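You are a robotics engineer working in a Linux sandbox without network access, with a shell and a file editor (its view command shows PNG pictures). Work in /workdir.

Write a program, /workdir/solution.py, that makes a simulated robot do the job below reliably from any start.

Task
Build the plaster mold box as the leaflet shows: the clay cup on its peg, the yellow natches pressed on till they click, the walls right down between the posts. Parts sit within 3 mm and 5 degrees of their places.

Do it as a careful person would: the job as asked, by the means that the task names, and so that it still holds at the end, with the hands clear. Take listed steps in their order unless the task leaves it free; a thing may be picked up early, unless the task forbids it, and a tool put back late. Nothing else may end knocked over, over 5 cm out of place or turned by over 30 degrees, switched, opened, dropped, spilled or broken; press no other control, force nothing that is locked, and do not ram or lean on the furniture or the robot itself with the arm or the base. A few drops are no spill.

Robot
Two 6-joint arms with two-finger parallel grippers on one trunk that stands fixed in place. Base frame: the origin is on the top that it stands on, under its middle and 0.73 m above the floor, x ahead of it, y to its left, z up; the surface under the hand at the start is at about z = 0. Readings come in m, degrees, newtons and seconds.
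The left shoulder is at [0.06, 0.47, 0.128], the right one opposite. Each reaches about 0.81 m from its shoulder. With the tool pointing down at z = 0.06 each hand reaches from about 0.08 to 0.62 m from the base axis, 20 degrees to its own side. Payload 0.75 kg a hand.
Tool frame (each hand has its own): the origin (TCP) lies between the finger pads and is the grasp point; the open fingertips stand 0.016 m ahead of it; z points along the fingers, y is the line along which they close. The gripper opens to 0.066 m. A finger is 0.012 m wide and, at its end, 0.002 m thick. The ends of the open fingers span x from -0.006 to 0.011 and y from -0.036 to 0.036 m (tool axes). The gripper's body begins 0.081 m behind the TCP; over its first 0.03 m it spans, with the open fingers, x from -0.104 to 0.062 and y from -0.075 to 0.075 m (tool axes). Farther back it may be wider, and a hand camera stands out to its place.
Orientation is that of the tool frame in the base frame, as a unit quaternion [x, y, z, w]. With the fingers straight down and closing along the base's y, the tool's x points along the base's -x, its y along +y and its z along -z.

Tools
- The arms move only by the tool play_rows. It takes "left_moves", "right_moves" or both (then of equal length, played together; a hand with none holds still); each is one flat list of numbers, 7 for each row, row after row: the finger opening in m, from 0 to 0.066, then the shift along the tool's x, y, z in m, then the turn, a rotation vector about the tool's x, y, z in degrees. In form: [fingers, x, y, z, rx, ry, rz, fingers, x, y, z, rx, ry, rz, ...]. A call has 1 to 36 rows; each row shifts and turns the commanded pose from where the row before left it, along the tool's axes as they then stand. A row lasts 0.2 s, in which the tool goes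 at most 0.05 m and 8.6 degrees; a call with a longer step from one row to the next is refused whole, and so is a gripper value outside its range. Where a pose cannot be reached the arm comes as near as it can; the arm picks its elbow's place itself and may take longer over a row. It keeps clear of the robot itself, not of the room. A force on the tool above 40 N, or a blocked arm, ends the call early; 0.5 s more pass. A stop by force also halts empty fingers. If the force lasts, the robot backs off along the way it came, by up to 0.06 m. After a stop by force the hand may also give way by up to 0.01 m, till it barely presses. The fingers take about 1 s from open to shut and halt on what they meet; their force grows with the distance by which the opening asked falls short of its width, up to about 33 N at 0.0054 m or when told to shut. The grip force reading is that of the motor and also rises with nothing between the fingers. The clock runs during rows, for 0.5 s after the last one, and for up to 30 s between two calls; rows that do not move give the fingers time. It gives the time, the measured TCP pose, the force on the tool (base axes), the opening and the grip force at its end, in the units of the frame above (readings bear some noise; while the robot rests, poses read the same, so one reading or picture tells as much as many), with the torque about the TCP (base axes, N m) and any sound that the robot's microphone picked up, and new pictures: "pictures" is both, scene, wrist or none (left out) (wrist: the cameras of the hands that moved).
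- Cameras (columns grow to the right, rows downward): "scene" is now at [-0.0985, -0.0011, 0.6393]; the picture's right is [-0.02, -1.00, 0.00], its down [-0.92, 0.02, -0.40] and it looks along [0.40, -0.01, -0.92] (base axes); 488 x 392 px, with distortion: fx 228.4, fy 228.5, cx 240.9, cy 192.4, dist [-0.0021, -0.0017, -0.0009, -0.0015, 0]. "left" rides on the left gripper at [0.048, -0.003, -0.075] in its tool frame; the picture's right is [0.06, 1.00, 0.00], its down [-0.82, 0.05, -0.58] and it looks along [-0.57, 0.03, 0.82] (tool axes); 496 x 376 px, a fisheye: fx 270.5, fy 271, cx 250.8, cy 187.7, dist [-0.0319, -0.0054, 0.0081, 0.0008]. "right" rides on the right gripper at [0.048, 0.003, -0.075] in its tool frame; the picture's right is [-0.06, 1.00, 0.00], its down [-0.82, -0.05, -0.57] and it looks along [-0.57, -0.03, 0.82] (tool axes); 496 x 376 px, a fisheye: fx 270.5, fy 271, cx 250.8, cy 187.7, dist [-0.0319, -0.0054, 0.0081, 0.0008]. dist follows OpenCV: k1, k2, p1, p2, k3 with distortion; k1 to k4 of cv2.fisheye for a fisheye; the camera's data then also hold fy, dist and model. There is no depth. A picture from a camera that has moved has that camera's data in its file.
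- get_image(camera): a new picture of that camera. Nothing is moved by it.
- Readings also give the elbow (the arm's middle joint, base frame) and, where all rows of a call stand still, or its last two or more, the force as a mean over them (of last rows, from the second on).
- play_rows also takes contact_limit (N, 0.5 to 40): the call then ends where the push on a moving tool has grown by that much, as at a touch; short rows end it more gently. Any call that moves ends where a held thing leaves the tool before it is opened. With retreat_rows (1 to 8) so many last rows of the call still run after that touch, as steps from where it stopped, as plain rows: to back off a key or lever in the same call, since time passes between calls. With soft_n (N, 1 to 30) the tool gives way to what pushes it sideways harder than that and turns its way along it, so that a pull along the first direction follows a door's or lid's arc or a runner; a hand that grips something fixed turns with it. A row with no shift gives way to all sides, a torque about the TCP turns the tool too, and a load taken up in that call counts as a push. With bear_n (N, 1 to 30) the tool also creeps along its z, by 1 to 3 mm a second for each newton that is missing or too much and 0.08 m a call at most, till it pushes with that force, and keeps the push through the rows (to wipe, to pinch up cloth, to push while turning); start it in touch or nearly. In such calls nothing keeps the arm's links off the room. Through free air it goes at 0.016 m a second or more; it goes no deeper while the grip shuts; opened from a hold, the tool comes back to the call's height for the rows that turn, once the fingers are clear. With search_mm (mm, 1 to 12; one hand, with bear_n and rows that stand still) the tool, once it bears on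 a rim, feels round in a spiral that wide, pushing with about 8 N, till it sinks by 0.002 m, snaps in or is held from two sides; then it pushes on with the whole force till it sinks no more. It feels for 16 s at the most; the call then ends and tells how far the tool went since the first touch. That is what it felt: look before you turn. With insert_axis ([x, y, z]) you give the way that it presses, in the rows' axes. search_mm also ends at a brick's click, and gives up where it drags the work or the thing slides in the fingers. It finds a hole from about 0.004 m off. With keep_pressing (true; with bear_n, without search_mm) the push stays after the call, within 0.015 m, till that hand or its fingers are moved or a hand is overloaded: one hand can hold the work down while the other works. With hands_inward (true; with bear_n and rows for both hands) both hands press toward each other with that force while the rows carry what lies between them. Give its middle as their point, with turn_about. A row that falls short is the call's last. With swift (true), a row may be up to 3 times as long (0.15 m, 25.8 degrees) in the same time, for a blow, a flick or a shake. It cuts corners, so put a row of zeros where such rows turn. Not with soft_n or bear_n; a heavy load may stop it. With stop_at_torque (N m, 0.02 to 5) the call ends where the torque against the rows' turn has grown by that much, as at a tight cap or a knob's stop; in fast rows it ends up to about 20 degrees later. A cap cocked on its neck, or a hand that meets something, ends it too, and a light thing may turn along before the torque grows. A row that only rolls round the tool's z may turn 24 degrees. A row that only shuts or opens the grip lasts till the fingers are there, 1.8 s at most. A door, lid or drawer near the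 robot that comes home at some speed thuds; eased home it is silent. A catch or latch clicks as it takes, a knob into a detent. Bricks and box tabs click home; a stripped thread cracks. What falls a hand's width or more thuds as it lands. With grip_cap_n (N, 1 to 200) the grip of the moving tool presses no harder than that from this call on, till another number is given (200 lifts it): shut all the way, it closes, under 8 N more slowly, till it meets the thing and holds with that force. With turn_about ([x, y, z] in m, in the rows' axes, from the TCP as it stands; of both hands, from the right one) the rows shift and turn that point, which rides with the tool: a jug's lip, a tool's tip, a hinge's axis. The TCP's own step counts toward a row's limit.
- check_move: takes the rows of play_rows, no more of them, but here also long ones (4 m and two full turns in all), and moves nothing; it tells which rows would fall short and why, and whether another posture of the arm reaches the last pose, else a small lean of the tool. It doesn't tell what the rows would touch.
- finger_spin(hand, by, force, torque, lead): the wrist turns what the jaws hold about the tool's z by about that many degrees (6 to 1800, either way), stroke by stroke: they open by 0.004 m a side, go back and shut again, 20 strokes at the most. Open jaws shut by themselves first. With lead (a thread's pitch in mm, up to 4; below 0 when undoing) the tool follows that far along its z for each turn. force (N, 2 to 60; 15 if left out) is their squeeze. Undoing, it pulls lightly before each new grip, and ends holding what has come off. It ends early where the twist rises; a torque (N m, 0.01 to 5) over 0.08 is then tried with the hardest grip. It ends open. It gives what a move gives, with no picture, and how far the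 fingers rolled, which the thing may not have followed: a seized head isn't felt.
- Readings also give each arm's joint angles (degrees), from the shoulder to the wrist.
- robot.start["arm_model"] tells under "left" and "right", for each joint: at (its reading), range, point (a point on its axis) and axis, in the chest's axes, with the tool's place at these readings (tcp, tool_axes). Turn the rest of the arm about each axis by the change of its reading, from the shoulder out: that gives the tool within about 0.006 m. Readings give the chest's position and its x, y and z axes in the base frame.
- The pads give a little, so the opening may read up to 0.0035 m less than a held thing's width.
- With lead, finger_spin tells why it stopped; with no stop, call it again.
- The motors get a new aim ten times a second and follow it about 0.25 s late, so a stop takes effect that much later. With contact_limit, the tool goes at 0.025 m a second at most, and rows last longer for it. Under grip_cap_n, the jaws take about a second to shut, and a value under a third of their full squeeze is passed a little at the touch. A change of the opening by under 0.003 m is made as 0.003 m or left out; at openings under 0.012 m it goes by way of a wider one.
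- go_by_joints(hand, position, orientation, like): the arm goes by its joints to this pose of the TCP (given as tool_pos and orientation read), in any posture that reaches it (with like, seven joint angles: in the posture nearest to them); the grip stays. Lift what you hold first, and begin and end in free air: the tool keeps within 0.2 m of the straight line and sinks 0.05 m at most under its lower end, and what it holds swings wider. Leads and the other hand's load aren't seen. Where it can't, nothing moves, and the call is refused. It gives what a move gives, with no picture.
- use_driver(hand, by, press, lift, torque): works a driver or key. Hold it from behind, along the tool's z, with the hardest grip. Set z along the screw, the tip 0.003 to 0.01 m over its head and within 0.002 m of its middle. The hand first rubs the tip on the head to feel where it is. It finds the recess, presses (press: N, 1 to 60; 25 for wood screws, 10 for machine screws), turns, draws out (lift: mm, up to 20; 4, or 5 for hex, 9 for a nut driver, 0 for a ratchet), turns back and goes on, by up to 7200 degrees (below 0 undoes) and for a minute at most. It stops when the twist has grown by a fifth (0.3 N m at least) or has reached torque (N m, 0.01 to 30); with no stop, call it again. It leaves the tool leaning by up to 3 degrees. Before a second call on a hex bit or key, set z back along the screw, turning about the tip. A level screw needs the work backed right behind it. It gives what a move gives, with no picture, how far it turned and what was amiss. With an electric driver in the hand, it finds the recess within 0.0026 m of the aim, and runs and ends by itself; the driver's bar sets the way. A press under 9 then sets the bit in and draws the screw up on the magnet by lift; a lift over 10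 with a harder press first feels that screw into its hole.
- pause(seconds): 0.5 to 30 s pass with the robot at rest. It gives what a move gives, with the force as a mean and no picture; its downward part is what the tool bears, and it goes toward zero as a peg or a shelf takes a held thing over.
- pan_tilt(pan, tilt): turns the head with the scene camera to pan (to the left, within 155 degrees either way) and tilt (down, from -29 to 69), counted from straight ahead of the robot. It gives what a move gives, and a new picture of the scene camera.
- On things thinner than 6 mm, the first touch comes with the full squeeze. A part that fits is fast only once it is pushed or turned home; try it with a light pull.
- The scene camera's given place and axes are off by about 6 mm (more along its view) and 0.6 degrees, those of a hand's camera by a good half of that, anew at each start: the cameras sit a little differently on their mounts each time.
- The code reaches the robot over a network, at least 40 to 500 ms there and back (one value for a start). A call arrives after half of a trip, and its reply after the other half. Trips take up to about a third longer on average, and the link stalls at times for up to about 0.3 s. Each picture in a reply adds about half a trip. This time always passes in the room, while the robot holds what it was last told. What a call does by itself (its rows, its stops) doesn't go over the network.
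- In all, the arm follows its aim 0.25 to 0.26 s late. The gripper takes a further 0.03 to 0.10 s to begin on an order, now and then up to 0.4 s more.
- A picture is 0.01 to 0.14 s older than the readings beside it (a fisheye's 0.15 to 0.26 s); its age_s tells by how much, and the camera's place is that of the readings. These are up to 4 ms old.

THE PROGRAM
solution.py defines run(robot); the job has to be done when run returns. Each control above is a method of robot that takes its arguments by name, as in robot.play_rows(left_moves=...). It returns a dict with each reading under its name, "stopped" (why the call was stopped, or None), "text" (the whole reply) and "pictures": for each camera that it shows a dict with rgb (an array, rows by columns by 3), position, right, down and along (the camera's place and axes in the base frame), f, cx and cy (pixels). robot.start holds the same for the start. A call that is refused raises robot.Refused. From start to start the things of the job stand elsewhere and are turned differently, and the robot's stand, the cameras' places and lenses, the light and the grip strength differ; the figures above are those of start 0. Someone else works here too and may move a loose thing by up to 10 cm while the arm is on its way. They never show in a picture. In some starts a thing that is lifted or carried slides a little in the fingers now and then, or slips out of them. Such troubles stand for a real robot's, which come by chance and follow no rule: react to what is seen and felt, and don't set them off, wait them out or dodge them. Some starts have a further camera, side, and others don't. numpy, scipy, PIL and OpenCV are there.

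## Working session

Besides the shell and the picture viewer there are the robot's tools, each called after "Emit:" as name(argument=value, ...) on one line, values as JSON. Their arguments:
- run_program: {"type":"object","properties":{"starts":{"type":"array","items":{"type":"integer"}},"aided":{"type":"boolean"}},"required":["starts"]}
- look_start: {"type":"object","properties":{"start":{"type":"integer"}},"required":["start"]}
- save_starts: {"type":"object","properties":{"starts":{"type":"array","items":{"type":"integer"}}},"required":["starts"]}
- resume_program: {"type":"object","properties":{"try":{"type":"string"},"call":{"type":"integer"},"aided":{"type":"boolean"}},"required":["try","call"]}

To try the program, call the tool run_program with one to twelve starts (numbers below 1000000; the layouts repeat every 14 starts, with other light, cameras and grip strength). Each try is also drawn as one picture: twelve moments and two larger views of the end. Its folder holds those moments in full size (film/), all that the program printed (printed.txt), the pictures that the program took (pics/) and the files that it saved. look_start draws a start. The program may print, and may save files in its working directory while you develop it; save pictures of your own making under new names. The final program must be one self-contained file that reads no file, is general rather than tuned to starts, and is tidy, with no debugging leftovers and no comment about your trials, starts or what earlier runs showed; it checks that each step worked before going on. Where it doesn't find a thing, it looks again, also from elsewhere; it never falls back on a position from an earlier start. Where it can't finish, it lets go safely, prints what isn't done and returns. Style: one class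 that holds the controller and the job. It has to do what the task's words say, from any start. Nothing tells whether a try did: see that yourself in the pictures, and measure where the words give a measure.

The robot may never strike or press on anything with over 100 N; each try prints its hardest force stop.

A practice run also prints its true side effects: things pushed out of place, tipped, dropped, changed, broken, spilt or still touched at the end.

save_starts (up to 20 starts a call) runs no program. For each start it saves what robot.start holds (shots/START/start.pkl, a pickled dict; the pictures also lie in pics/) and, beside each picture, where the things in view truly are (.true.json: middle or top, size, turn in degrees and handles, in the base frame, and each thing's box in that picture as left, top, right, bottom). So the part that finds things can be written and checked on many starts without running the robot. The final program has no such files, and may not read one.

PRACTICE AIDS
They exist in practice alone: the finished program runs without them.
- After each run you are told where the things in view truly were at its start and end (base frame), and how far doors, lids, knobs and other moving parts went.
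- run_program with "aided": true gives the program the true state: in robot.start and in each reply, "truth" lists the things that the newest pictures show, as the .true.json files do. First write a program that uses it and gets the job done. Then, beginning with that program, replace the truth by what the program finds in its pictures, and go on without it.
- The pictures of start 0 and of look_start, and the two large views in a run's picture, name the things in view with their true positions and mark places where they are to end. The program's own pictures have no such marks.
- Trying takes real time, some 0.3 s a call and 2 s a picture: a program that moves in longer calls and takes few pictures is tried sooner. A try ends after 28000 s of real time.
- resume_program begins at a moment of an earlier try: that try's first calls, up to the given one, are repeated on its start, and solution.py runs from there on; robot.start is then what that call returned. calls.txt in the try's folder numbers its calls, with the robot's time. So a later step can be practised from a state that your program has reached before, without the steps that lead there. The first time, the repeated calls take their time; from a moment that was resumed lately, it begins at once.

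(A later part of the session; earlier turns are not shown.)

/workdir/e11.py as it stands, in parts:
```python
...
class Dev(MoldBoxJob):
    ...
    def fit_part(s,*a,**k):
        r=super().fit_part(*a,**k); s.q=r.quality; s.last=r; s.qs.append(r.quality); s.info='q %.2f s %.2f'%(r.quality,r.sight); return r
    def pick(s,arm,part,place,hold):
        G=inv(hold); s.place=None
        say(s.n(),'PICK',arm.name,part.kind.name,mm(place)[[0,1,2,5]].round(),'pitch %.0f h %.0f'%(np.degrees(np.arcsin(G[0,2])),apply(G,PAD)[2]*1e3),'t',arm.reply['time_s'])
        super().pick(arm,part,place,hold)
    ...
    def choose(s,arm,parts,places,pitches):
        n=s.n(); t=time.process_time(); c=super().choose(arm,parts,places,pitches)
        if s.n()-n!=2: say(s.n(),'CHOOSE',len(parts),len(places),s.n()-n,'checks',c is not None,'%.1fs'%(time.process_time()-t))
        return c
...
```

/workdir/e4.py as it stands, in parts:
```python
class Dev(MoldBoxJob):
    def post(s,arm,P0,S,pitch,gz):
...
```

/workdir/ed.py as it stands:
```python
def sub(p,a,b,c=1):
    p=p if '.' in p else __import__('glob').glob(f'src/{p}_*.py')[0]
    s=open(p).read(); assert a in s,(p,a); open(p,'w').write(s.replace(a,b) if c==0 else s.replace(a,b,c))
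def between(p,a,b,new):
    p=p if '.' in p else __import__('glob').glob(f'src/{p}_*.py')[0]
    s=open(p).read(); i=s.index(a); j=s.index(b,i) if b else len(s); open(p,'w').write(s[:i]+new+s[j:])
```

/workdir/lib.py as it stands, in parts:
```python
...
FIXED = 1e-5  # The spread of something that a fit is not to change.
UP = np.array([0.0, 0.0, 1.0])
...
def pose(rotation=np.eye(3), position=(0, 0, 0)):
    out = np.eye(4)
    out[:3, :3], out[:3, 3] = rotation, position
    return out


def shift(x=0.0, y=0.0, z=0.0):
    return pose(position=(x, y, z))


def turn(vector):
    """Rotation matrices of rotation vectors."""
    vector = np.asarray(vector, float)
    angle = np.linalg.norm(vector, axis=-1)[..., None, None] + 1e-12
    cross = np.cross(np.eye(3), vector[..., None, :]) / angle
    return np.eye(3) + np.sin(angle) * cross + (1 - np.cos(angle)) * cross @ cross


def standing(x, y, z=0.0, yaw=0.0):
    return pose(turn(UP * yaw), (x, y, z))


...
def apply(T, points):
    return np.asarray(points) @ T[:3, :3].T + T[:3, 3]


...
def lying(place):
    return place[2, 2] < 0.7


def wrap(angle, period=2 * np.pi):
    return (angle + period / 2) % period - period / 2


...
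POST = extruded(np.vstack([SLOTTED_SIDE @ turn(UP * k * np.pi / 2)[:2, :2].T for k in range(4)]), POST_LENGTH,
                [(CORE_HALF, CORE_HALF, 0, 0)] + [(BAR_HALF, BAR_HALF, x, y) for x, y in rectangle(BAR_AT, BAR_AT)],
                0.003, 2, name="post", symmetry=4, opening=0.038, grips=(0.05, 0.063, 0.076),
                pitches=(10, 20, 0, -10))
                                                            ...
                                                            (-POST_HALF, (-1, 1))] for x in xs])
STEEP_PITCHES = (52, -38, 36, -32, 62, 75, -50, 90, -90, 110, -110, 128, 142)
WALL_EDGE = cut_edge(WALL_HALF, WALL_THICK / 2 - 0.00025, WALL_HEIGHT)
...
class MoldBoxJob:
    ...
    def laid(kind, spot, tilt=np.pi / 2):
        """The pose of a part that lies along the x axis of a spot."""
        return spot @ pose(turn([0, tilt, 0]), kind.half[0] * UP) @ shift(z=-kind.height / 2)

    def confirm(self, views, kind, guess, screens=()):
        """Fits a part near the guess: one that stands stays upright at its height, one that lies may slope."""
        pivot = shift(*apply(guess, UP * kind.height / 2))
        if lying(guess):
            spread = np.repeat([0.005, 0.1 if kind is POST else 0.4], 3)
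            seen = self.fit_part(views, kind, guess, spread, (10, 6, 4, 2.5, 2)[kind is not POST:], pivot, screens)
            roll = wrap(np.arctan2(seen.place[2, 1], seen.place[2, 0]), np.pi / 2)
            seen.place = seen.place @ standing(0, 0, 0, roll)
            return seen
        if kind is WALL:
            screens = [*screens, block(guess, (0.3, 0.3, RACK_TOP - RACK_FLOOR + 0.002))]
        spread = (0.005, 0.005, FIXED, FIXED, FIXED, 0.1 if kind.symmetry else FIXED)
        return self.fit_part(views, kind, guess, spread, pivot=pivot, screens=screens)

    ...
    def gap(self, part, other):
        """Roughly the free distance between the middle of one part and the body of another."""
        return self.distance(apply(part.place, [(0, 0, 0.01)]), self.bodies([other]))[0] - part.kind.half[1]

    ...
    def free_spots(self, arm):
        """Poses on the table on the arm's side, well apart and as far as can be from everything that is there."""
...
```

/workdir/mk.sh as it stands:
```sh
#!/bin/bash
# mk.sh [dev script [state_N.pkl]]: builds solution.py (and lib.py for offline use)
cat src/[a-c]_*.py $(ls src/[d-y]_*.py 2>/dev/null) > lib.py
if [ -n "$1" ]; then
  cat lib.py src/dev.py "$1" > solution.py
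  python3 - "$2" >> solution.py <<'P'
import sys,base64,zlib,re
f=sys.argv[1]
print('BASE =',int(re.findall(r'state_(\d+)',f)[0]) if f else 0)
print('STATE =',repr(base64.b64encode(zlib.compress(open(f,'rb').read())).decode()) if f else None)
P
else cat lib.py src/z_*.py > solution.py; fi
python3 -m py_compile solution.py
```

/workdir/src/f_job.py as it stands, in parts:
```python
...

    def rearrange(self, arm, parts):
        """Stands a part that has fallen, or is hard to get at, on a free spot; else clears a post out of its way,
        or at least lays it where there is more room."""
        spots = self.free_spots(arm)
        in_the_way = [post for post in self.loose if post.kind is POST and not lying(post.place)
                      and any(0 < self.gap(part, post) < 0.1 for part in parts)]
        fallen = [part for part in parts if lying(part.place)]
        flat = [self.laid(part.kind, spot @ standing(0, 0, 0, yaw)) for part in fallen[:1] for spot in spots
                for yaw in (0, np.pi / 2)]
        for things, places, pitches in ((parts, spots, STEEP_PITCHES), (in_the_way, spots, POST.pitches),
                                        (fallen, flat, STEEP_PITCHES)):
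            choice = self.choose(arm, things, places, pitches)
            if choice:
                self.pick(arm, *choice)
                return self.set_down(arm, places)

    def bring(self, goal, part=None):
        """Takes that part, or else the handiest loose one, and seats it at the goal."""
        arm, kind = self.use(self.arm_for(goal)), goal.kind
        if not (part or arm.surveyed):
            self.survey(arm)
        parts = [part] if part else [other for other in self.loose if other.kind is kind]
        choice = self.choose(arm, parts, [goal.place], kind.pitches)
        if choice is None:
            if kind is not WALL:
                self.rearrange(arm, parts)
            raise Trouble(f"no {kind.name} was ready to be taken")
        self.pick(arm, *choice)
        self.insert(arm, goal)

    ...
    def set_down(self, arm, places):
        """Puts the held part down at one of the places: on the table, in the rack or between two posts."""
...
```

```bash
cd /workdir && cat > /tmp/x.py <<'E'
from ed import *
sub('a','STEEP_PITCHES = (52, -38, 36, -32, 62, 75, -50, 90, -90, 110, -110, 128, 142)','STEEP_PITCHES = (36, -32, 52, -38, -50, 62, -62, 75, -75, 90, -90, 110, -110, 128, -128, 150, -150)')
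sub('d','''        return spot @ pose(turn([0, tilt, 0]), kind.half[0] * UP) @ shift(z=-kind.height / 2)
''','''        tilted = pose(turn([0, tilt, 0])) @ shift(z=-kind.height / 2)
        return spot @ shift(z=-apply(tilted, kind.points)[:, 2].min()) @ tilted
''')
between('f','    def rearrange(','    def bring(','''    def rearrange(self, arm, parts):
        """Stands a part that has fallen, or is hard to get at, on a free spot; else clears a post out of its way,
        or at least lays it where there is more room. A round part rights itself when it is let go on its rim."""
        spots = self.free_spots(arm)
        in_the_way = [post for post in self.loose if post.kind is POST and not lying(post.place)
                      and any(0 < self.gap(part, post) < 0.1 and not lying(part.place) for part in parts)]
        plans = [(parts, spots, STEEP_PITCHES), (in_the_way, spots, POST.pitches)]
        for part in parts:
            tilts = () if not lying(part.place) else (90,) if part.kind is POST else (30, 90, 150)
            plans += [([part], [self.laid(part.kind, spot @ standing(0, 0, 0, yaw), tilt) for spot in spots
                                for yaw in np.radians([0, 105, 210])], STEEP_PITCHES) for tilt in np.radians(tilts)]
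        for things, places, pitches in plans:
            choice = self.choose(arm, things, places, pitches)
            if choice:
                self.pick(arm, *choice)
                return self.set_down(arm, places)

''')
E
PYTHONPATH=. python3 /tmp/x.py; grep -n "def rearrange" -A22 src/f_job.py;  ./mk.sh e11.py /tmp/state_178.pkl
```

```text
297:    def rearrange(self, arm, parts):
298-        """Stands a part that has fallen, or is hard to get at, on a free spot; else clears a post out of its way,
299-        or at least lays it where there is more room. A round part rights itself when it is let go on its rim."""
300-        spots = self.free_spots(arm)
301-        in_the_way = [post for post in self.loose if post.kind is POST and not lying(post.place)
302-                      and any(0 < self.gap(part, post) < 0.1 and not lying(part.place) for part in parts)]
303-        plans = [(parts, spots, STEEP_PITCHES), (in_the_way, spots, POST.pitches)]
304-        for part in parts:
305-            tilts = () if not lying(part.place) else (90,) if part.kind is POST else (30, 90, 150)
306-            plans += [([part], [self.laid(part.kind, spot @ standing(0, 0, 0, yaw), tilt) for spot in spots
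307-                                for yaw in np.radians([0, 105, 210])], STEEP_PITCHES) for tilt in np.radians(tilts)]
308-        for things, places, pitches in plans:
309-            choice = self.choose(arm, things, places, pitches)
310-            if choice:
311-                self.pick(arm, *choice)
312-                return self.set_down(arm, places)
313-
314-    def bring(self, goal, part=None):
315-        """Takes that part, or else the handiest loose one, and seats it at the goal."""
316-        arm, kind = self.use(self.arm_for(goal)), goal.kind
317-        if not (part or arm.surveyed):
318-            self.survey(arm)
319-        parts = [part] if part else [other for other in self.loose if other.kind is kind]
```

Emit:
resume_program(try="027_start55", call=178, aided=true)

```text
start 55: the program ran to its end; ended at 915 s after 115 calls; force stops 0; side effects: none; picture: runs/032_start55/film.png
truly, at the start (base frame, m): clay cup model middle [-0.001, 0.115, 0.027], turned -79.0 degrees; corner post middle [0.215, 0.138, 0.049], turned -79.0 degrees; corner post middle [0.233, 0.232, 0.049], turned -101.0 degrees; corner post middle [0.295, 0.184, 0.049], turned -73.0 degrees; corner post middle [0.225, 0.318, 0.049], turned -109.0 degrees; cottle wall middle [0.184, -0.212, 0.05], turned 4.0 degrees; cottle wall middle [0.187, -0.258, 0.05], turned 4.0 degrees; cottle wall middle [0.19, -0.303, 0.05], turned 4.0 degrees; cottle wall middle [0.193, -0.349, 0.05], turned 4.0 degrees; yellow natch middle [0.134, 0.234, 0.01], turned 122.0 degrees; yellow natch middle [0.161, 0.297, 0.01], turned 53.0 degrees; yellow natch middle [0.075, 0.336, 0.01], turned 70.0 degrees; mold box leaflet middle [0.42, -0.131, 0.133], turned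 -90.0 degrees; mold board middle [0.174, -0.017, 0.02], turned -90.0 degrees; wall rack middle [0.188, -0.281, 0.012], turned -86.0 degrees; kit box leaflet middle [0.648, 0.033, 0.133], turned 90.0 degrees
truly, at the end (base frame, m): clay cup model middle [0.174, -0.017, 0.055], turned -106.0 degrees; corner post middle [0.215, 0.138, 0.049], turned -79.0 degrees; corner post middle [0.233, 0.232, 0.049], turned -101.0 degrees; corner post middle [0.295, 0.184, 0.049], turned -73.0 degrees; corner post middle [0.225, 0.318, 0.049], turned -109.0 degrees; cottle wall middle [0.184, -0.212, 0.05], turned 4.0 degrees; cottle wall middle [0.187, -0.258, 0.05], turned 4.0 degrees; cottle wall middle [0.19, -0.303, 0.05], turned 4.0 degrees; cottle wall middle [0.193, -0.349, 0.05], turned 4.0 degrees; yellow natch middle [0.21, -0.053, 0.038], turned 152.0 degrees; yellow natch middle [0.21, 0.019, 0.038], turned 118.0 degrees; yellow natch middle [0.319, 0.29, 0.011], turned 50.0 degrees; wall rack middle [0.188, -0.281, 0.012], turned -86.0 degrees; mold box leaflet middle [0.42, -0.131, 0.133], turned -90.0 degrees; mold board middle [0.174, -0.017, 0.02], turned -90.0 degrees; totem leaflet middle [0.275, -0.751, 0.133], turned 0.0 degrees
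Another attempt at the natch 3: no natch was ready to be taken.
Another attempt at the natch 3: the left arm cannot reach its goal.
Another attempt at the natch 3: the left arm cannot reach its goal.
Another attempt at the natch 3: the left arm cannot reach its goal.
Another attempt at the natch 3: the left arm cannot reach its goal.
Another attempt at the natch 3: the left arm cannot reach its goal.
Another attempt at the natch 3: the left arm cannot reach its goal.
Another attempt at the natch 3: the left arm cannot reach its goal.
Giving up: the natch 3 could not be put in place.
Not done: natch 3, far right post, near right post, far left post, near left post, left wall, far wall, near wall, right wall.
```

```bash
cd /workdir && cut -c1-230 runs/032_start55/dev.txt | head -70
```

```text
186 SURVEY left [('natch~', 82, 280, 11), ('post', 216, 135), ('post', 235, 229), ('post', 228, 316), ('post', 297, 181)]
186 CHOOSE 1 1 0 checks False 0.0s
186 CHOOSE 1 12 0 checks False 0.3s
186 CHOOSE 0 12 0 checks False 0.0s
187       passable False [ 83. 270.  10.] z [ 0.06 -0.43 -0.9 ] x [-0.12  0.89 -0.43]
187 CHOOSE 1 36 1 checks False 1.5s
188       passable True [ 83. 270.  10.] z [-0.01  0.04 -1.  ] x [-0.13  0.99  0.04]
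189       passable True [328. 284.  11.] z [-0.  0. -1.] x [-0.77  0.64  0.  ]
189 PICK left natch [ 83. 270.  10. -65.] pitch -90 h 9 t 507.5
191    recheck [ 0.3  0.  -0.1] q 1.00 s 1.00
192    recheck [-0.8  0.6  0. ] q 1.00 s 1.00
194    carried 2 [ 0.1 -0.1  0.5 -0.   0.  -0. ]
195    hold [-0.4  0.2 -0.  -0.   0.   0. ] q 0.90 w 0.0205 at   [80, 281, 11, 6.0, 90]
196    hold [-0.  0.  0.  0. -0. -0.] q 0.50* w 0.0205 at   [80, 281, 169, 2.0, 91]
196    hold [-0.  0.  0.  0. -0. -0.] q 0.50* w 0.0205 at   [80, 281, 169, 2.0, 91]
197       passable True [328. 284.  11.] z [-0.  0. -1.] x [-0.77  0.64  0.  ]
200    carried 2 [ 1.2 -0.5 -0.  -0.3 -0.1 -0.1]
201    hold [-0. -0.  2.  0.  0.  0.] q 0.62* w 0.0205 at   [317, 292, 15, 36.0, 94]
203    hold [-0. -0. -0.  0.  0.  0.] q 0.62* w 0.0205 at   [318, 291, 14, 37.0, 94]
207 TROUBLE Trouble('no natch was ready to be taken') []
213 SURVEY left [('natch~', 321, 287, 11), ('post', 228, 316), ('post', 234, 229), ('post', 216, 135), ('post', 297, 181)]
213 CHOOSE 1 1 0 checks False 0.0s
213 CHOOSE 1 12 0 checks False 0.4s
213 CHOOSE 0 12 0 checks False 0.0s
214       passable True [329. 281.  11.] z [ 0.18 -0.44 -0.88] x [-0.78  0.48 -0.4 ]
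215       passable True [309. 377.   5.] z [-0.53  0.15 -0.83] x [-0.72  0.44  0.54]
215 PICK left natch [329. 281.  11. -20.] pitch -62 h 9 t 587.1
217    recheck [ -1.9   0.2 -14.9] q 1.00 s 0.55
218    recheck [ 0.2  0.7 -0. ] q 1.00 s 1.00
218 TROUBLE Trouble('the left arm cannot reach its goal') []
225 SURVEY left [('natch~', 321, 287, 11), ('post', 216, 135), ('post', 228, 316), ('post', 235, 229), ('post', 297, 181)]
225 CHOOSE 1 1 0 checks False 0.0s
225 CHOOSE 1 12 0 checks False 0.3s
225 CHOOSE 0 12 0 checks False 0.0s
226       passable True [329. 281.  10.] z [ 0.14 -0.42 -0.9 ] x [-0.79  0.51 -0.36]
227       passable True [309. 377.   5.] z [-0.53  0.15 -0.83] x [-0.72  0.44  0.54]
227 PICK left natch [329. 281.  10. -21.] pitch -62 h 9 t 635.4
229    recheck [ -1.3   0.9 -14.8] q 1.00 s 0.83
230    recheck [-0.   0.4 -0. ] q 1.00 s 1.00
230 TROUBLE Trouble('the left arm cannot reach its goal') []
237 SURVEY left [('natch~', 321, 287, 11), ('post', 228, 316), ('post', 235, 229), ('post', 216, 135), ('post', 297, 181)]
237 CHOOSE 1 1 0 checks False 0.0s
237 CHOOSE 1 12 0 checks False 0.3s
237 CHOOSE 0 12 0 checks False 0.0s
238       passable True [329. 281.  10.] z [ 0.14 -0.42 -0.9 ] x [-0.78  0.51 -0.36]
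239       passable True [309. 377.   5.] z [-0.53  0.15 -0.83] x [-0.72  0.44  0.54]
239 PICK left natch [329. 281.  10. -21.] pitch -62 h 9 t 682.7
241    recheck [ -0.1   0.3 -14.8] q 1.00 s 0.80
242    recheck [-1.   0.5 -0. ] q 1.00 s 1.00
242 TROUBLE Trouble('the left arm cannot reach its goal') []
249 SURVEY left [('natch~', 321, 287, 12), ('post', 228, 316), ('post', 216, 135), ('post', 235, 229), ('post', 297, 181)]
249 CHOOSE 1 1 0 checks False 0.0s
250       passable True [329. 281.  11.] z [ 0.3  -0.5  -0.81] x [ 0.76 -0.4   0.52]
251       passable True [140. 260.   0.] z [ 0.    0.79 -0.62] x [-0.   -0.62 -0.79]
251 PICK left natch [329. 281.  11. 119.] pitch 52 h 9 t 730.6
254    recheck [  1.3  -0.  -15.3] q 1.00 s 0.53
254 TROUBLE Trouble('the left arm cannot reach its goal') []
261 SURVEY left [('natch~', 321, 287, 12), ('post', 235, 229), ('post', 228, 315), ('post', 216, 135), ('post', 297, 181)]
261 CHOOSE 1 1 0 checks False 0.0s
261 CHOOSE 1 12 0 checks False 0.3s
261 CHOOSE 0 12 0 checks False 0.0s
262       passable True [329. 281.  11.] z [ 0.17 -0.45 -0.88] x [-0.77  0.5  -0.41]
263       passable True [309. 377.   5.] z [-0.53  0.15 -0.83] x [-0.72  0.44  0.54]
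263 PICK left natch [329. 281.  11. -20.] pitch -62 h 9 t 783.0
265    recheck [ -0.5   0.3 -15.1] q 1.00 s 0.52
266    recheck [-1.3  0.9  0.2] q 1.00 s 1.00
266 TROUBLE Trouble('the left arm cannot reach its goal') []
273 SURVEY left [('natch~', 321, 287, 12), ('post', 234, 229), ('post', 228, 316), ('post', 216, 135), ('post', 297, 181)]
273 CHOOSE 1 1 0 checks False 0.0s
274       passable True [329. 281.  11.] z [ 0.29 -0.51 -0.81] x [ 0.74 -0.41  0.53]
```

```bash
cd /workdir && cat > /tmp/x.py <<'E'
from ed import *
sub('d','''        if lying(guess):
            spread = np.repeat([0.005, 0.1 if kind is POST else 0.4], 3)
            seen = self.fit_part(views, kind, guess, spread, (10, 6, 4, 2.5, 2)[kind is not POST:], pivot, screens)
            roll = wrap(np.arctan2(seen.place[2, 1], seen.place[2, 0]), np.pi / 2)
            seen.place = seen.place @ standing(0, 0, 0, roll)
            return seen
''','''        if lying(guess) and kind is POST:
            seen = self.fit_part(views, kind, guess, np.repeat([0.005, 0.1], 3), (10, 6, 4, 2.5, 2), pivot, screens)
            roll = wrap(np.arctan2(seen.place[2, 1], seen.place[2, 0]), np.pi / 2)
            seen.place = seen.place @ standing(0, 0, 0, roll)
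            return seen
        if lying(guess):
            return self.fit_part(views, kind, guess, np.repeat([0.005, 0.4], 3), pivot=pivot, screens=screens)
''')
E
PYTHONPATH=. python3 /tmp/x.py;  ./mk.sh e11.py /tmp/state_178.pkl
```

```text
(no output)
```

Emit:
resume_program(try="027_start55", call=178, aided=true)

```text
start 55: the program ran to its end; ended at 975 s after 158 calls; force stops 1, the hardest at 41 N; side effects: none; picture: runs/033_start55/film.png
truly, at the start (base frame, m): clay cup model middle [-0.001, 0.115, 0.027], turned -79.0 degrees; corner post middle [0.215, 0.138, 0.049], turned -79.0 degrees; corner post middle [0.233, 0.232, 0.049], turned -101.0 degrees; corner post middle [0.295, 0.184, 0.049], turned -73.0 degrees; corner post middle [0.225, 0.318, 0.049], turned -109.0 degrees; cottle wall middle [0.184, -0.212, 0.05], turned 4.0 degrees; cottle wall middle [0.187, -0.258, 0.05], turned 4.0 degrees; cottle wall middle [0.19, -0.303, 0.05], turned 4.0 degrees; cottle wall middle [0.193, -0.349, 0.05], turned 4.0 degrees; yellow natch middle [0.134, 0.234, 0.01], turned 122.0 degrees; yellow natch middle [0.161, 0.297, 0.01], turned 53.0 degrees; yellow natch middle [0.075, 0.336, 0.01], turned 70.0 degrees; mold box leaflet middle [0.42, -0.131, 0.133], turned -90.0 degrees; mold board middle [0.174, -0.017, 0.02], turned -90.0 degrees; wall rack middle [0.188, -0.281, 0.012], turned -86.0 degrees; kit box leaflet middle [0.648, 0.033, 0.133], turned 90.0 degrees
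truly, at the end (base frame, m): clay cup model middle [0.174, -0.017, 0.055], turned -106.0 degrees; corner post middle [0.215, 0.138, 0.049], turned -79.0 degrees; corner post middle [0.233, 0.232, 0.049], turned -101.0 degrees; corner post middle [0.295, 0.184, 0.049], turned -73.0 degrees; corner post middle [0.224, 0.316, 0.049], turned -107.0 degrees; cottle wall middle [0.184, -0.212, 0.05], turned 4.0 degrees; cottle wall middle [0.187, -0.258, 0.05], turned 4.0 degrees; cottle wall middle [0.19, -0.303, 0.05], turned 4.0 degrees; cottle wall middle [0.193, -0.349, 0.05], turned 4.0 degrees; yellow natch middle [0.21, -0.053, 0.038], turned 152.0 degrees; yellow natch middle [0.21, 0.019, 0.038], turned 118.0 degrees; yellow natch middle [0.138, 0.019, 0.038], turned -51.0 degrees; wall rack middle [0.188, -0.281, 0.012], turned -86.0 degrees; mold box leaflet middle [0.42, -0.131, 0.133], turned -90.0 degrees; mold board middle [0.174, -0.017, 0.02], turned -90.0 degrees; totem leaflet middle [0.275, -0.751, 0.133], turned 0.0 degrees
Another attempt at the natch 3: no natch was ready to be taken.
Another attempt at the natch 3: the left arm cannot reach its goal.
Another attempt at the natch 3: there is no way to bring the natch to its place in this hold.
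Another attempt at the natch 3: the left arm was stopped on its way.
Another attempt at the natch 3: no natch was ready to be taken.
Giving up: enough.
Not done: far right post, near right post, far left post, near left post, left wall, far wall, near wall, right wall.
```

```bash
cd /workdir && cut -c1-230 runs/033_start55/dev.txt | head -70
```

```text
186 SURVEY left [('natch~', 82, 280, 11), ('post', 228, 316), ('post', 216, 135), ('post', 235, 229), ('post', 297, 181)]
186 CHOOSE 1 1 0 checks False 0.0s
186 CHOOSE 1 12 0 checks False 0.3s
186 CHOOSE 0 12 0 checks False 0.0s
187       passable False [ 83. 270.  11.] z [-0.01 -0.44 -0.9 ] x [-0.14  0.89 -0.43]
188       passable False [ 83. 270.  11.] z [ 0.22 -0.41 -0.89] x [-0.02  0.91 -0.42]
189       passable True [ 83. 270.  11.] z [-0.07  0.03 -1.  ] x [-0.12  0.99  0.04]
190       passable True [328. 284.  11.] z [-0.  0. -1.] x [-0.77  0.64  0.  ]
190 PICK left natch [ 83. 270.  11. -62.] pitch -90 h 9 t 507.5
192    recheck [ 0.1  0.  -6. ] q 1.00 s 1.00
193    recheck [0.1 0.4 1.8] q 1.00 s 1.00
195    carried 2 [-0.1  0.   0.1  0.  -0.1 -0.2]
196    hold [-1.1  0.1 -0.  -0.   0.   0. ] q 0.97 w 0.0205 at   [81, 281, 11, 6.0, 90]
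197    hold [-0.   0.  -0.1  0.  -0.  -0. ] q 0.95 w 0.0205 at   [79, 282, 170, 6.0, 90]
197    hold [-0.  0. -0.  0. -0. -0.] q 0.93 w 0.0205 at   [79, 282, 170, 6.0, 90]
198       passable True [328. 284.  11.] z [-0.  0. -1.] x [-0.77  0.64  0.  ]
201    carried 2 [ 0.2  0.3 -0.  -0.1 -0.1 -0. ]
202    hold [-0.  0.  0.  0. -0. -0.] q 0.90 w 0.0205 at   [317, 293, 16, 42.0, 92]
206 TROUBLE Trouble('no natch was ready to be taken') []
212 SURVEY left [('natch~', 319, 290, 11), ('post', 216, 135), ('post', 228, 316), ('post', 235, 229), ('post', 297, 181)]
212 CHOOSE 1 1 0 checks False 0.0s
212 CHOOSE 1 12 0 checks False 0.3s
212 CHOOSE 0 12 0 checks False 0.0s
213       passable True [327. 284.  10.] z [ 0.21 -0.29 -0.93] x [-0.77  0.54 -0.34]
214       passable True [309. 377.   5.] z [-0.53  0.15 -0.83] x [-0.72  0.44  0.54]
214 PICK left natch [327. 284.  10. -26.] pitch -62 h 9 t 584.6
216    recheck [-1.3 -0.1 -2.8] q 1.00 s 0.77
217    recheck [ 0.2  0.9 -4.6] q 1.00 s 1.00
217 TROUBLE Trouble('the left arm cannot reach its goal') []
224 SURVEY left [('natch~', 319, 290, 12), ('post', 228, 316), ('post', 216, 135), ('post', 235, 229), ('post', 297, 181)]
224 CHOOSE 1 1 0 checks False 0.0s
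225       passable True [326. 283.  11.] z [ 0.28 -0.51 -0.81] x [ 0.74 -0.43  0.52]
226       passable True [140. 260.   0.] z [ 0.    0.79 -0.62] x [-0.   -0.62 -0.79]
226 PICK left natch [326. 283.  11. 117.] pitch 52 h 9 t 631.8
229    recheck [ 1.3 -0.3  0.6] q 1.00 s 0.53
230    recheck [ 1.1 -0.3  2.2] q 0.98 s 0.98
237    carried 7 [-7.3 -2.  -4.5 -3.9  1.3  3. ]
238    hold [ 1.4 -0.2  0.   0.   0.  -0. ] q 0.98 w 0.0207 at   [316, 293, 11, 50.0, 90]
239    hold [-0.   0.   0.1 -0.   0.   0. ] q 0.97 w 0.0207 at   [313, 294, 160, 51.0, 89]
240    hold [-0.  0.  0. -0.  0.  0.] q 0.97 w 0.0207 at   [310, 295, 162, 51.0, 88]
240 TROUBLE Trouble('there is no way to bring the natch to its place in this hold') []
241    hold [ 0.  0.  0. -0.  0.  0.] q 0.92 w 0.0207 at   [307, 295, 161, 52.0, 87]
242       passable True [327. 283.   7.] z [ 0.28 -0.57 -0.77] x [ 0.78 -0.32  0.53]
250    carried 7 [ 0.6  0.3  0.6  0.3 -0.  -0.3]
251    hold [ 0.  -0.  -0.1  0.   0.  -0. ] q 0.93 w 0.0207 at   [316, 293, 14, 48.0, 91]
263 SURVEY left [('natch~', 317, 291, 12), ('post', 235, 229), ('post', 227, 313), ('post', 216, 135), ('post', 297, 181)]
263 CHOOSE 1 1 0 checks False 0.0s
263 CHOOSE 1 12 0 checks False 0.3s
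263 CHOOSE 0 12 0 checks False 0.0s
264       passable True [325. 284.  11.] z [ 0.04 -0.23 -0.97] x [ 0.77 -0.62  0.18]
265       passable True [309. 377.   5.] z [-0.68  0.24 -0.69] x [ 0.58 -0.4  -0.71]
265 PICK left natch [325. 284.  11. 113.] pitch 75 h 9 t 739.8
268    recheck [ 4.9 -0.1 16.7] q 1.00 s 1.00
269    recheck [-3.2  0.8 -2.7] q 1.00 s 0.88
276 TROUBLE Trouble('the left arm was stopped on its way') ['stopped in row 3 (left hand): the force on the tool passed its limit at 41 N (the readings are from after the stop); the commanded pose is now the measured one']
285 SURVEY left [('natch~', 317, 291, 12), ('post', 235, 229), ('post', 216, 135), ('post', 227, 313), ('post', 297, 181)]
285 CHOOSE 1 1 0 checks False 0.0s
285 CHOOSE 1 12 0 checks False 0.3s
285 CHOOSE 0 12 0 checks False 0.0s
286       passable True [325. 284.  11.] z [ 0.08 -0.17 -0.98] x [ 0.74 -0.65  0.17]
287       passable True [309. 377.   5.] z [-0.68  0.24 -0.69] x [ 0.58 -0.4  -0.71]
287 PICK left natch [325. 284.  11. 109.] pitch 75 h 9 t 813.8
290    recheck [ 3.6 -0.3  1.6] q 1.00 s 1.00
291    recheck [-2.3  0.1  5.4] q 0.98 s 1.00
293    carried 2 [-0.3 -0.3  0.8  0.2  0.  -0. ]
294    hold [ 2.1 -0.2 -0.  -0.   0.  -0. ] q 1.00 w 0.0209 at   [314, 294, 11, 49.0, 90]
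295    hold [-0.   0.  -0.2 -0.  -0.   0. ] q 1.00 w 0.0205 at   [314, 294, 172, -105.0, 90]
295    hold [-0.  0. -0. -0. -0.  0.] q 1.00 w 0.0205 at   [314, 294, 172, -105.0, 90]
296       passable True [306. 375.   5.] z [-0.78  0.27 -0.57] x [ 0.34 -0.57 -0.74]
299    carried 2 [ 0.5 -0.4 -0.5 -0.1 -0.2  0.1]
```

```bash
cd /workdir && cat > /tmp/x.py <<'E'
from ed import *
sub('d','''            return self.fit_part(views, kind, guess, np.repeat([0.005, 0.4], 3), pivot=pivot, screens=screens)
''','''            spread, pivot = (0.005, 0.005, 0.005, 0.4, 0.4, FIXED), guess @ shift(z=kind.height / 2)
            return self.fit_part(views, kind, guess, spread, pivot=pivot, screens=screens)
''')
E
PYTHONPATH=. python3 /tmp/x.py;  ./mk.sh e11.py /tmp/state_178.pkl
```

```text
(no output)
```

Emit:
resume_program(try="027_start55", call=178, aided=true)

```text
start 55: the program ran to its end; ended at 756 s after 88 calls; force stops 0; side effects: none; picture: runs/034_start55/film.png
truly, at the start (base frame, m): clay cup model middle [-0.001, 0.115, 0.027], turned -79.0 degrees; corner post middle [0.215, 0.138, 0.049], turned -79.0 degrees; corner post middle [0.233, 0.232, 0.049], turned -101.0 degrees; corner post middle [0.295, 0.184, 0.049], turned -73.0 degrees; corner post middle [0.225, 0.318, 0.049], turned -109.0 degrees; cottle wall middle [0.184, -0.212, 0.05], turned 4.0 degrees; cottle wall middle [0.187, -0.258, 0.05], turned 4.0 degrees; cottle wall middle [0.19, -0.303, 0.05], turned 4.0 degrees; cottle wall middle [0.193, -0.349, 0.05], turned 4.0 degrees; yellow natch middle [0.134, 0.234, 0.01], turned 122.0 degrees; yellow natch middle [0.161, 0.297, 0.01], turned 53.0 degrees; yellow natch middle [0.075, 0.336, 0.01], turned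 70.0 degrees; mold box leaflet middle [0.42, -0.131, 0.133], turned -90.0 degrees; mold board middle [0.174, -0.017, 0.02], turned -90.0 degrees; wall rack middle [0.188, -0.281, 0.012], turned -86.0 degrees; kit box leaflet middle [0.648, 0.033, 0.133], turned 90.0 degrees
truly, at the end (base frame, m): clay cup model middle [0.174, -0.017, 0.055], turned -106.0 degrees; corner post middle [0.215, 0.138, 0.049], turned -79.0 degrees; corner post middle [0.233, 0.232, 0.049], turned -101.0 degrees; corner post middle [0.295, 0.184, 0.049], turned -73.0 degrees; corner post middle [0.225, 0.318, 0.049], turned -109.0 degrees; cottle wall middle [0.184, -0.212, 0.05], turned 4.0 degrees; cottle wall middle [0.187, -0.258, 0.05], turned 4.0 degrees; cottle wall middle [0.19, -0.303, 0.05], turned 4.0 degrees; cottle wall middle [0.193, -0.349, 0.05], turned 4.0 degrees; yellow natch middle [0.21, -0.053, 0.038], turned 152.0 degrees; yellow natch middle [0.21, 0.019, 0.038], turned 118.0 degrees; yellow natch middle [0.138, 0.019, 0.038], turned -36.0 degrees; wall rack middle [0.188, -0.281, 0.012], turned -86.0 degrees; mold box leaflet middle [0.42, -0.131, 0.133], turned -90.0 degrees; mold board middle [0.174, -0.017, 0.02], turned -90.0 degrees; totem leaflet middle [0.275, -0.751, 0.133], turned 0.0 degrees
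Another attempt at the natch 3: no natch was ready to be taken.
Another attempt at the natch 3: no natch was ready to be taken.
Giving up: enough.
Not done: far right post, near right post, far left post, near left post, left wall, far wall, near wall, right wall.
```

```bash
cd /workdir && cut -c1-200 runs/034_start55/dev.txt | head -70
```

```text
186 SURVEY left [('natch~', 82, 280, 11), ('post', 228, 316), ('post', 216, 135), ('post', 235, 229), ('post', 297, 181)]
186 CHOOSE 1 1 0 checks False 0.0s
186 CHOOSE 1 12 0 checks False 0.3s
186 CHOOSE 0 12 0 checks False 0.0s
187       passable False [ 84. 270.  10.] z [ 0.06 -0.41 -0.91] x [-0.13  0.9  -0.42]
188       passable False [ 84. 270.  10.] z [-0.16 -0.45 -0.88] x [-0.25  0.88 -0.4 ]
189       passable True [ 84. 270.  10.] z [-0.    0.06 -1.  ] x [-0.14  0.99  0.06]
190       passable True [328. 284.  11.] z [-0.  0. -1.] x [-0.77  0.64  0.  ]
190 PICK left natch [ 84. 270.  10. -65.] pitch -90 h 9 t 507.5
192    recheck [-3.3 -0.3  0. ] q 1.00 s 1.00
193    recheck [ 1.7  0.4 -0. ] q 0.95 s 1.00
195    carried 2 [-0.5  0.1  0.6 -0.2  0.2  0.1]
196    hold [ 0.1  0.4 -0.  -0.   0.  -0. ] q 0.98 w 0.0205 at   [81, 281, 11, 6.0, 90]
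197    hold [-0.  0. -0. -0. -0.  0.] q 0.95 w 0.0205 at   [81, 281, 172, 6.0, 90]
197    hold [-0.  0. -0. -0. -0.  0.] q 0.95 w 0.0205 at   [81, 281, 172, 6.0, 90]
198       passable True [328. 284.  11.] z [-0.  0. -1.] x [-0.76  0.65  0.  ]
201    carried 2 [ 0.4 -0.7 -0.4  0.  -0.   0.1]
202    hold [-0. -0.  0. -0.  0. -0.] q 0.90 w 0.0205 at   [317, 292, 17, 37.0, 94]
207 TROUBLE Trouble('no natch was ready to be taken') []
213 SURVEY left [('natch~', 319, 289, 11), ('post', 228, 316), ('post', 216, 135), ('post', 235, 229), ('post', 297, 181)]
213 CHOOSE 1 1 0 checks False 0.0s
213 CHOOSE 1 12 0 checks False 0.3s
213 CHOOSE 0 12 0 checks False 0.0s
214       passable True [326. 283.  10.] z [-0.01 -0.32 -0.95] x [ 0.77 -0.6   0.2 ]
215       passable True [309. 377.   5.] z [-0.68  0.24 -0.69] x [ 0.58 -0.4  -0.71]
215 PICK left natch [326. 283.  10. 115.] pitch 75 h 9 t 585.6
218    recheck [ 5.8 -0.5  0. ] q 1.00 s 1.00
219    recheck [-1.4  0.2  0. ] q 0.93 s 1.00
222    carried 3 [-0.2 -0.4  0.6 -0.4  0.1 -0.2]
223    hold [-1.9 -0.   0.   0.   0.   0. ] q 0.82 w 0.0209 at   [316, 293, 11, 49.0, 90]
224    hold [ 0.   0.   0.7  0.  -0.  -0. ] q 0.70 w 0.0209 at   [316, 293, 174, 49.0, 90]
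224    hold [ 0.  0.  0.  0. -0. -0.] q 0.73 w 0.0209 at   [316, 293, 174, 49.0, 90]
225       passable True [309. 383.   5.] z [-0.76  0.13 -0.64] x [ 0.65  0.23 -0.72]
229    carried 2 [ 0.7  0.   0.  -0.1 -0.2  0. ]
230    hold [ 0.   0.   0.3 -0.   0.  -0. ] q 0.68* w 0.0209 at   [301, 383, 18, 164.0, 48]
234 TROUBLE Trouble('no natch was ready to be taken') []
240 SURVEY left [('natch', 321, 382), ('post', 228, 316), ('post', 216, 135), ('post', 235, 229), ('post', 297, 181)]
241       passable True [321. 382.   0.] z [ 0.  0. -1.] x [-0.97  0.26 -0.  ]
242       passable True [137.  17.  28.] z [ 0. -0. -1.] x [ 0.7  -0.71  0.  ]
242 PICK left natch [321. 382.   0. -15.] pitch -0 h 9 t 679.9
244    recheck [ 0.6 -0.4  0. ] q 1.00 s 1.00
245    recheck [-0.1  0.5 -0. ] q 0.95 s 1.00
250    carried 5 [0.1 0.6 0.3 0.2 0.1 0.5]
251    hold [-0.1 -0.  -0.   0.  -0.  -0. ] q 0.83 w 0.0207 at   [317, 385, 10, 173.0, 0]
252    hold [ 0.  0. -1.  0. -0. -0.] q 0.92 w 0.0207 at   [317, 385, 134, 173.0, 0]
253       passable True [137.  17.  28.] z [-0. -0. -1.] x [ 0.71 -0.71  0.  ]
255    hold [ 0.   0.   0.6  0.  -0.  -0. ] q 0.80 w 0.0207 at   [138, 19, 135, -37.0, 0]
255      board [ 0.  -0.4 -0.3 -0.  -0.  -0.1] 128/130
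257    carried 2 [-0.6 -0.4  0.2 -0.   0.1  0.1]
258    hold [ 0.  -0.   0.3 -0.   0.   0. ] q 0.77 w 0.0207 at [-0.6 -0.4  7.4 -0.   0.1  0.1]  [138, 18, 46, -37.0, 0]
258      board [ 0.1  0.4 -0.3 -0.   0.   0. ] 113/137
263      board [-0.   0.1 -0.4  0.   0.  -0. ] 113/130
263      board [ 0.   0.1 -0.4 -0.   0.  -0. ] 168/170
263 SITS natch 3 True [ 0.2 -0.1 -0.1 -0.  -0.   0. ] q 0.99 s 1.58 [138, 19, 38, -36.0, 0]
END 754.1 ['far right post', 'near right post', 'far left post', 'near left post', 'left wall', 'far wall', 'near wall', 'right wall']
```

```bash
cd /workdir && rm -rf src_034 && cp -r src src_034 && ./mk.sh e7.py
```

```text
(no output)
```

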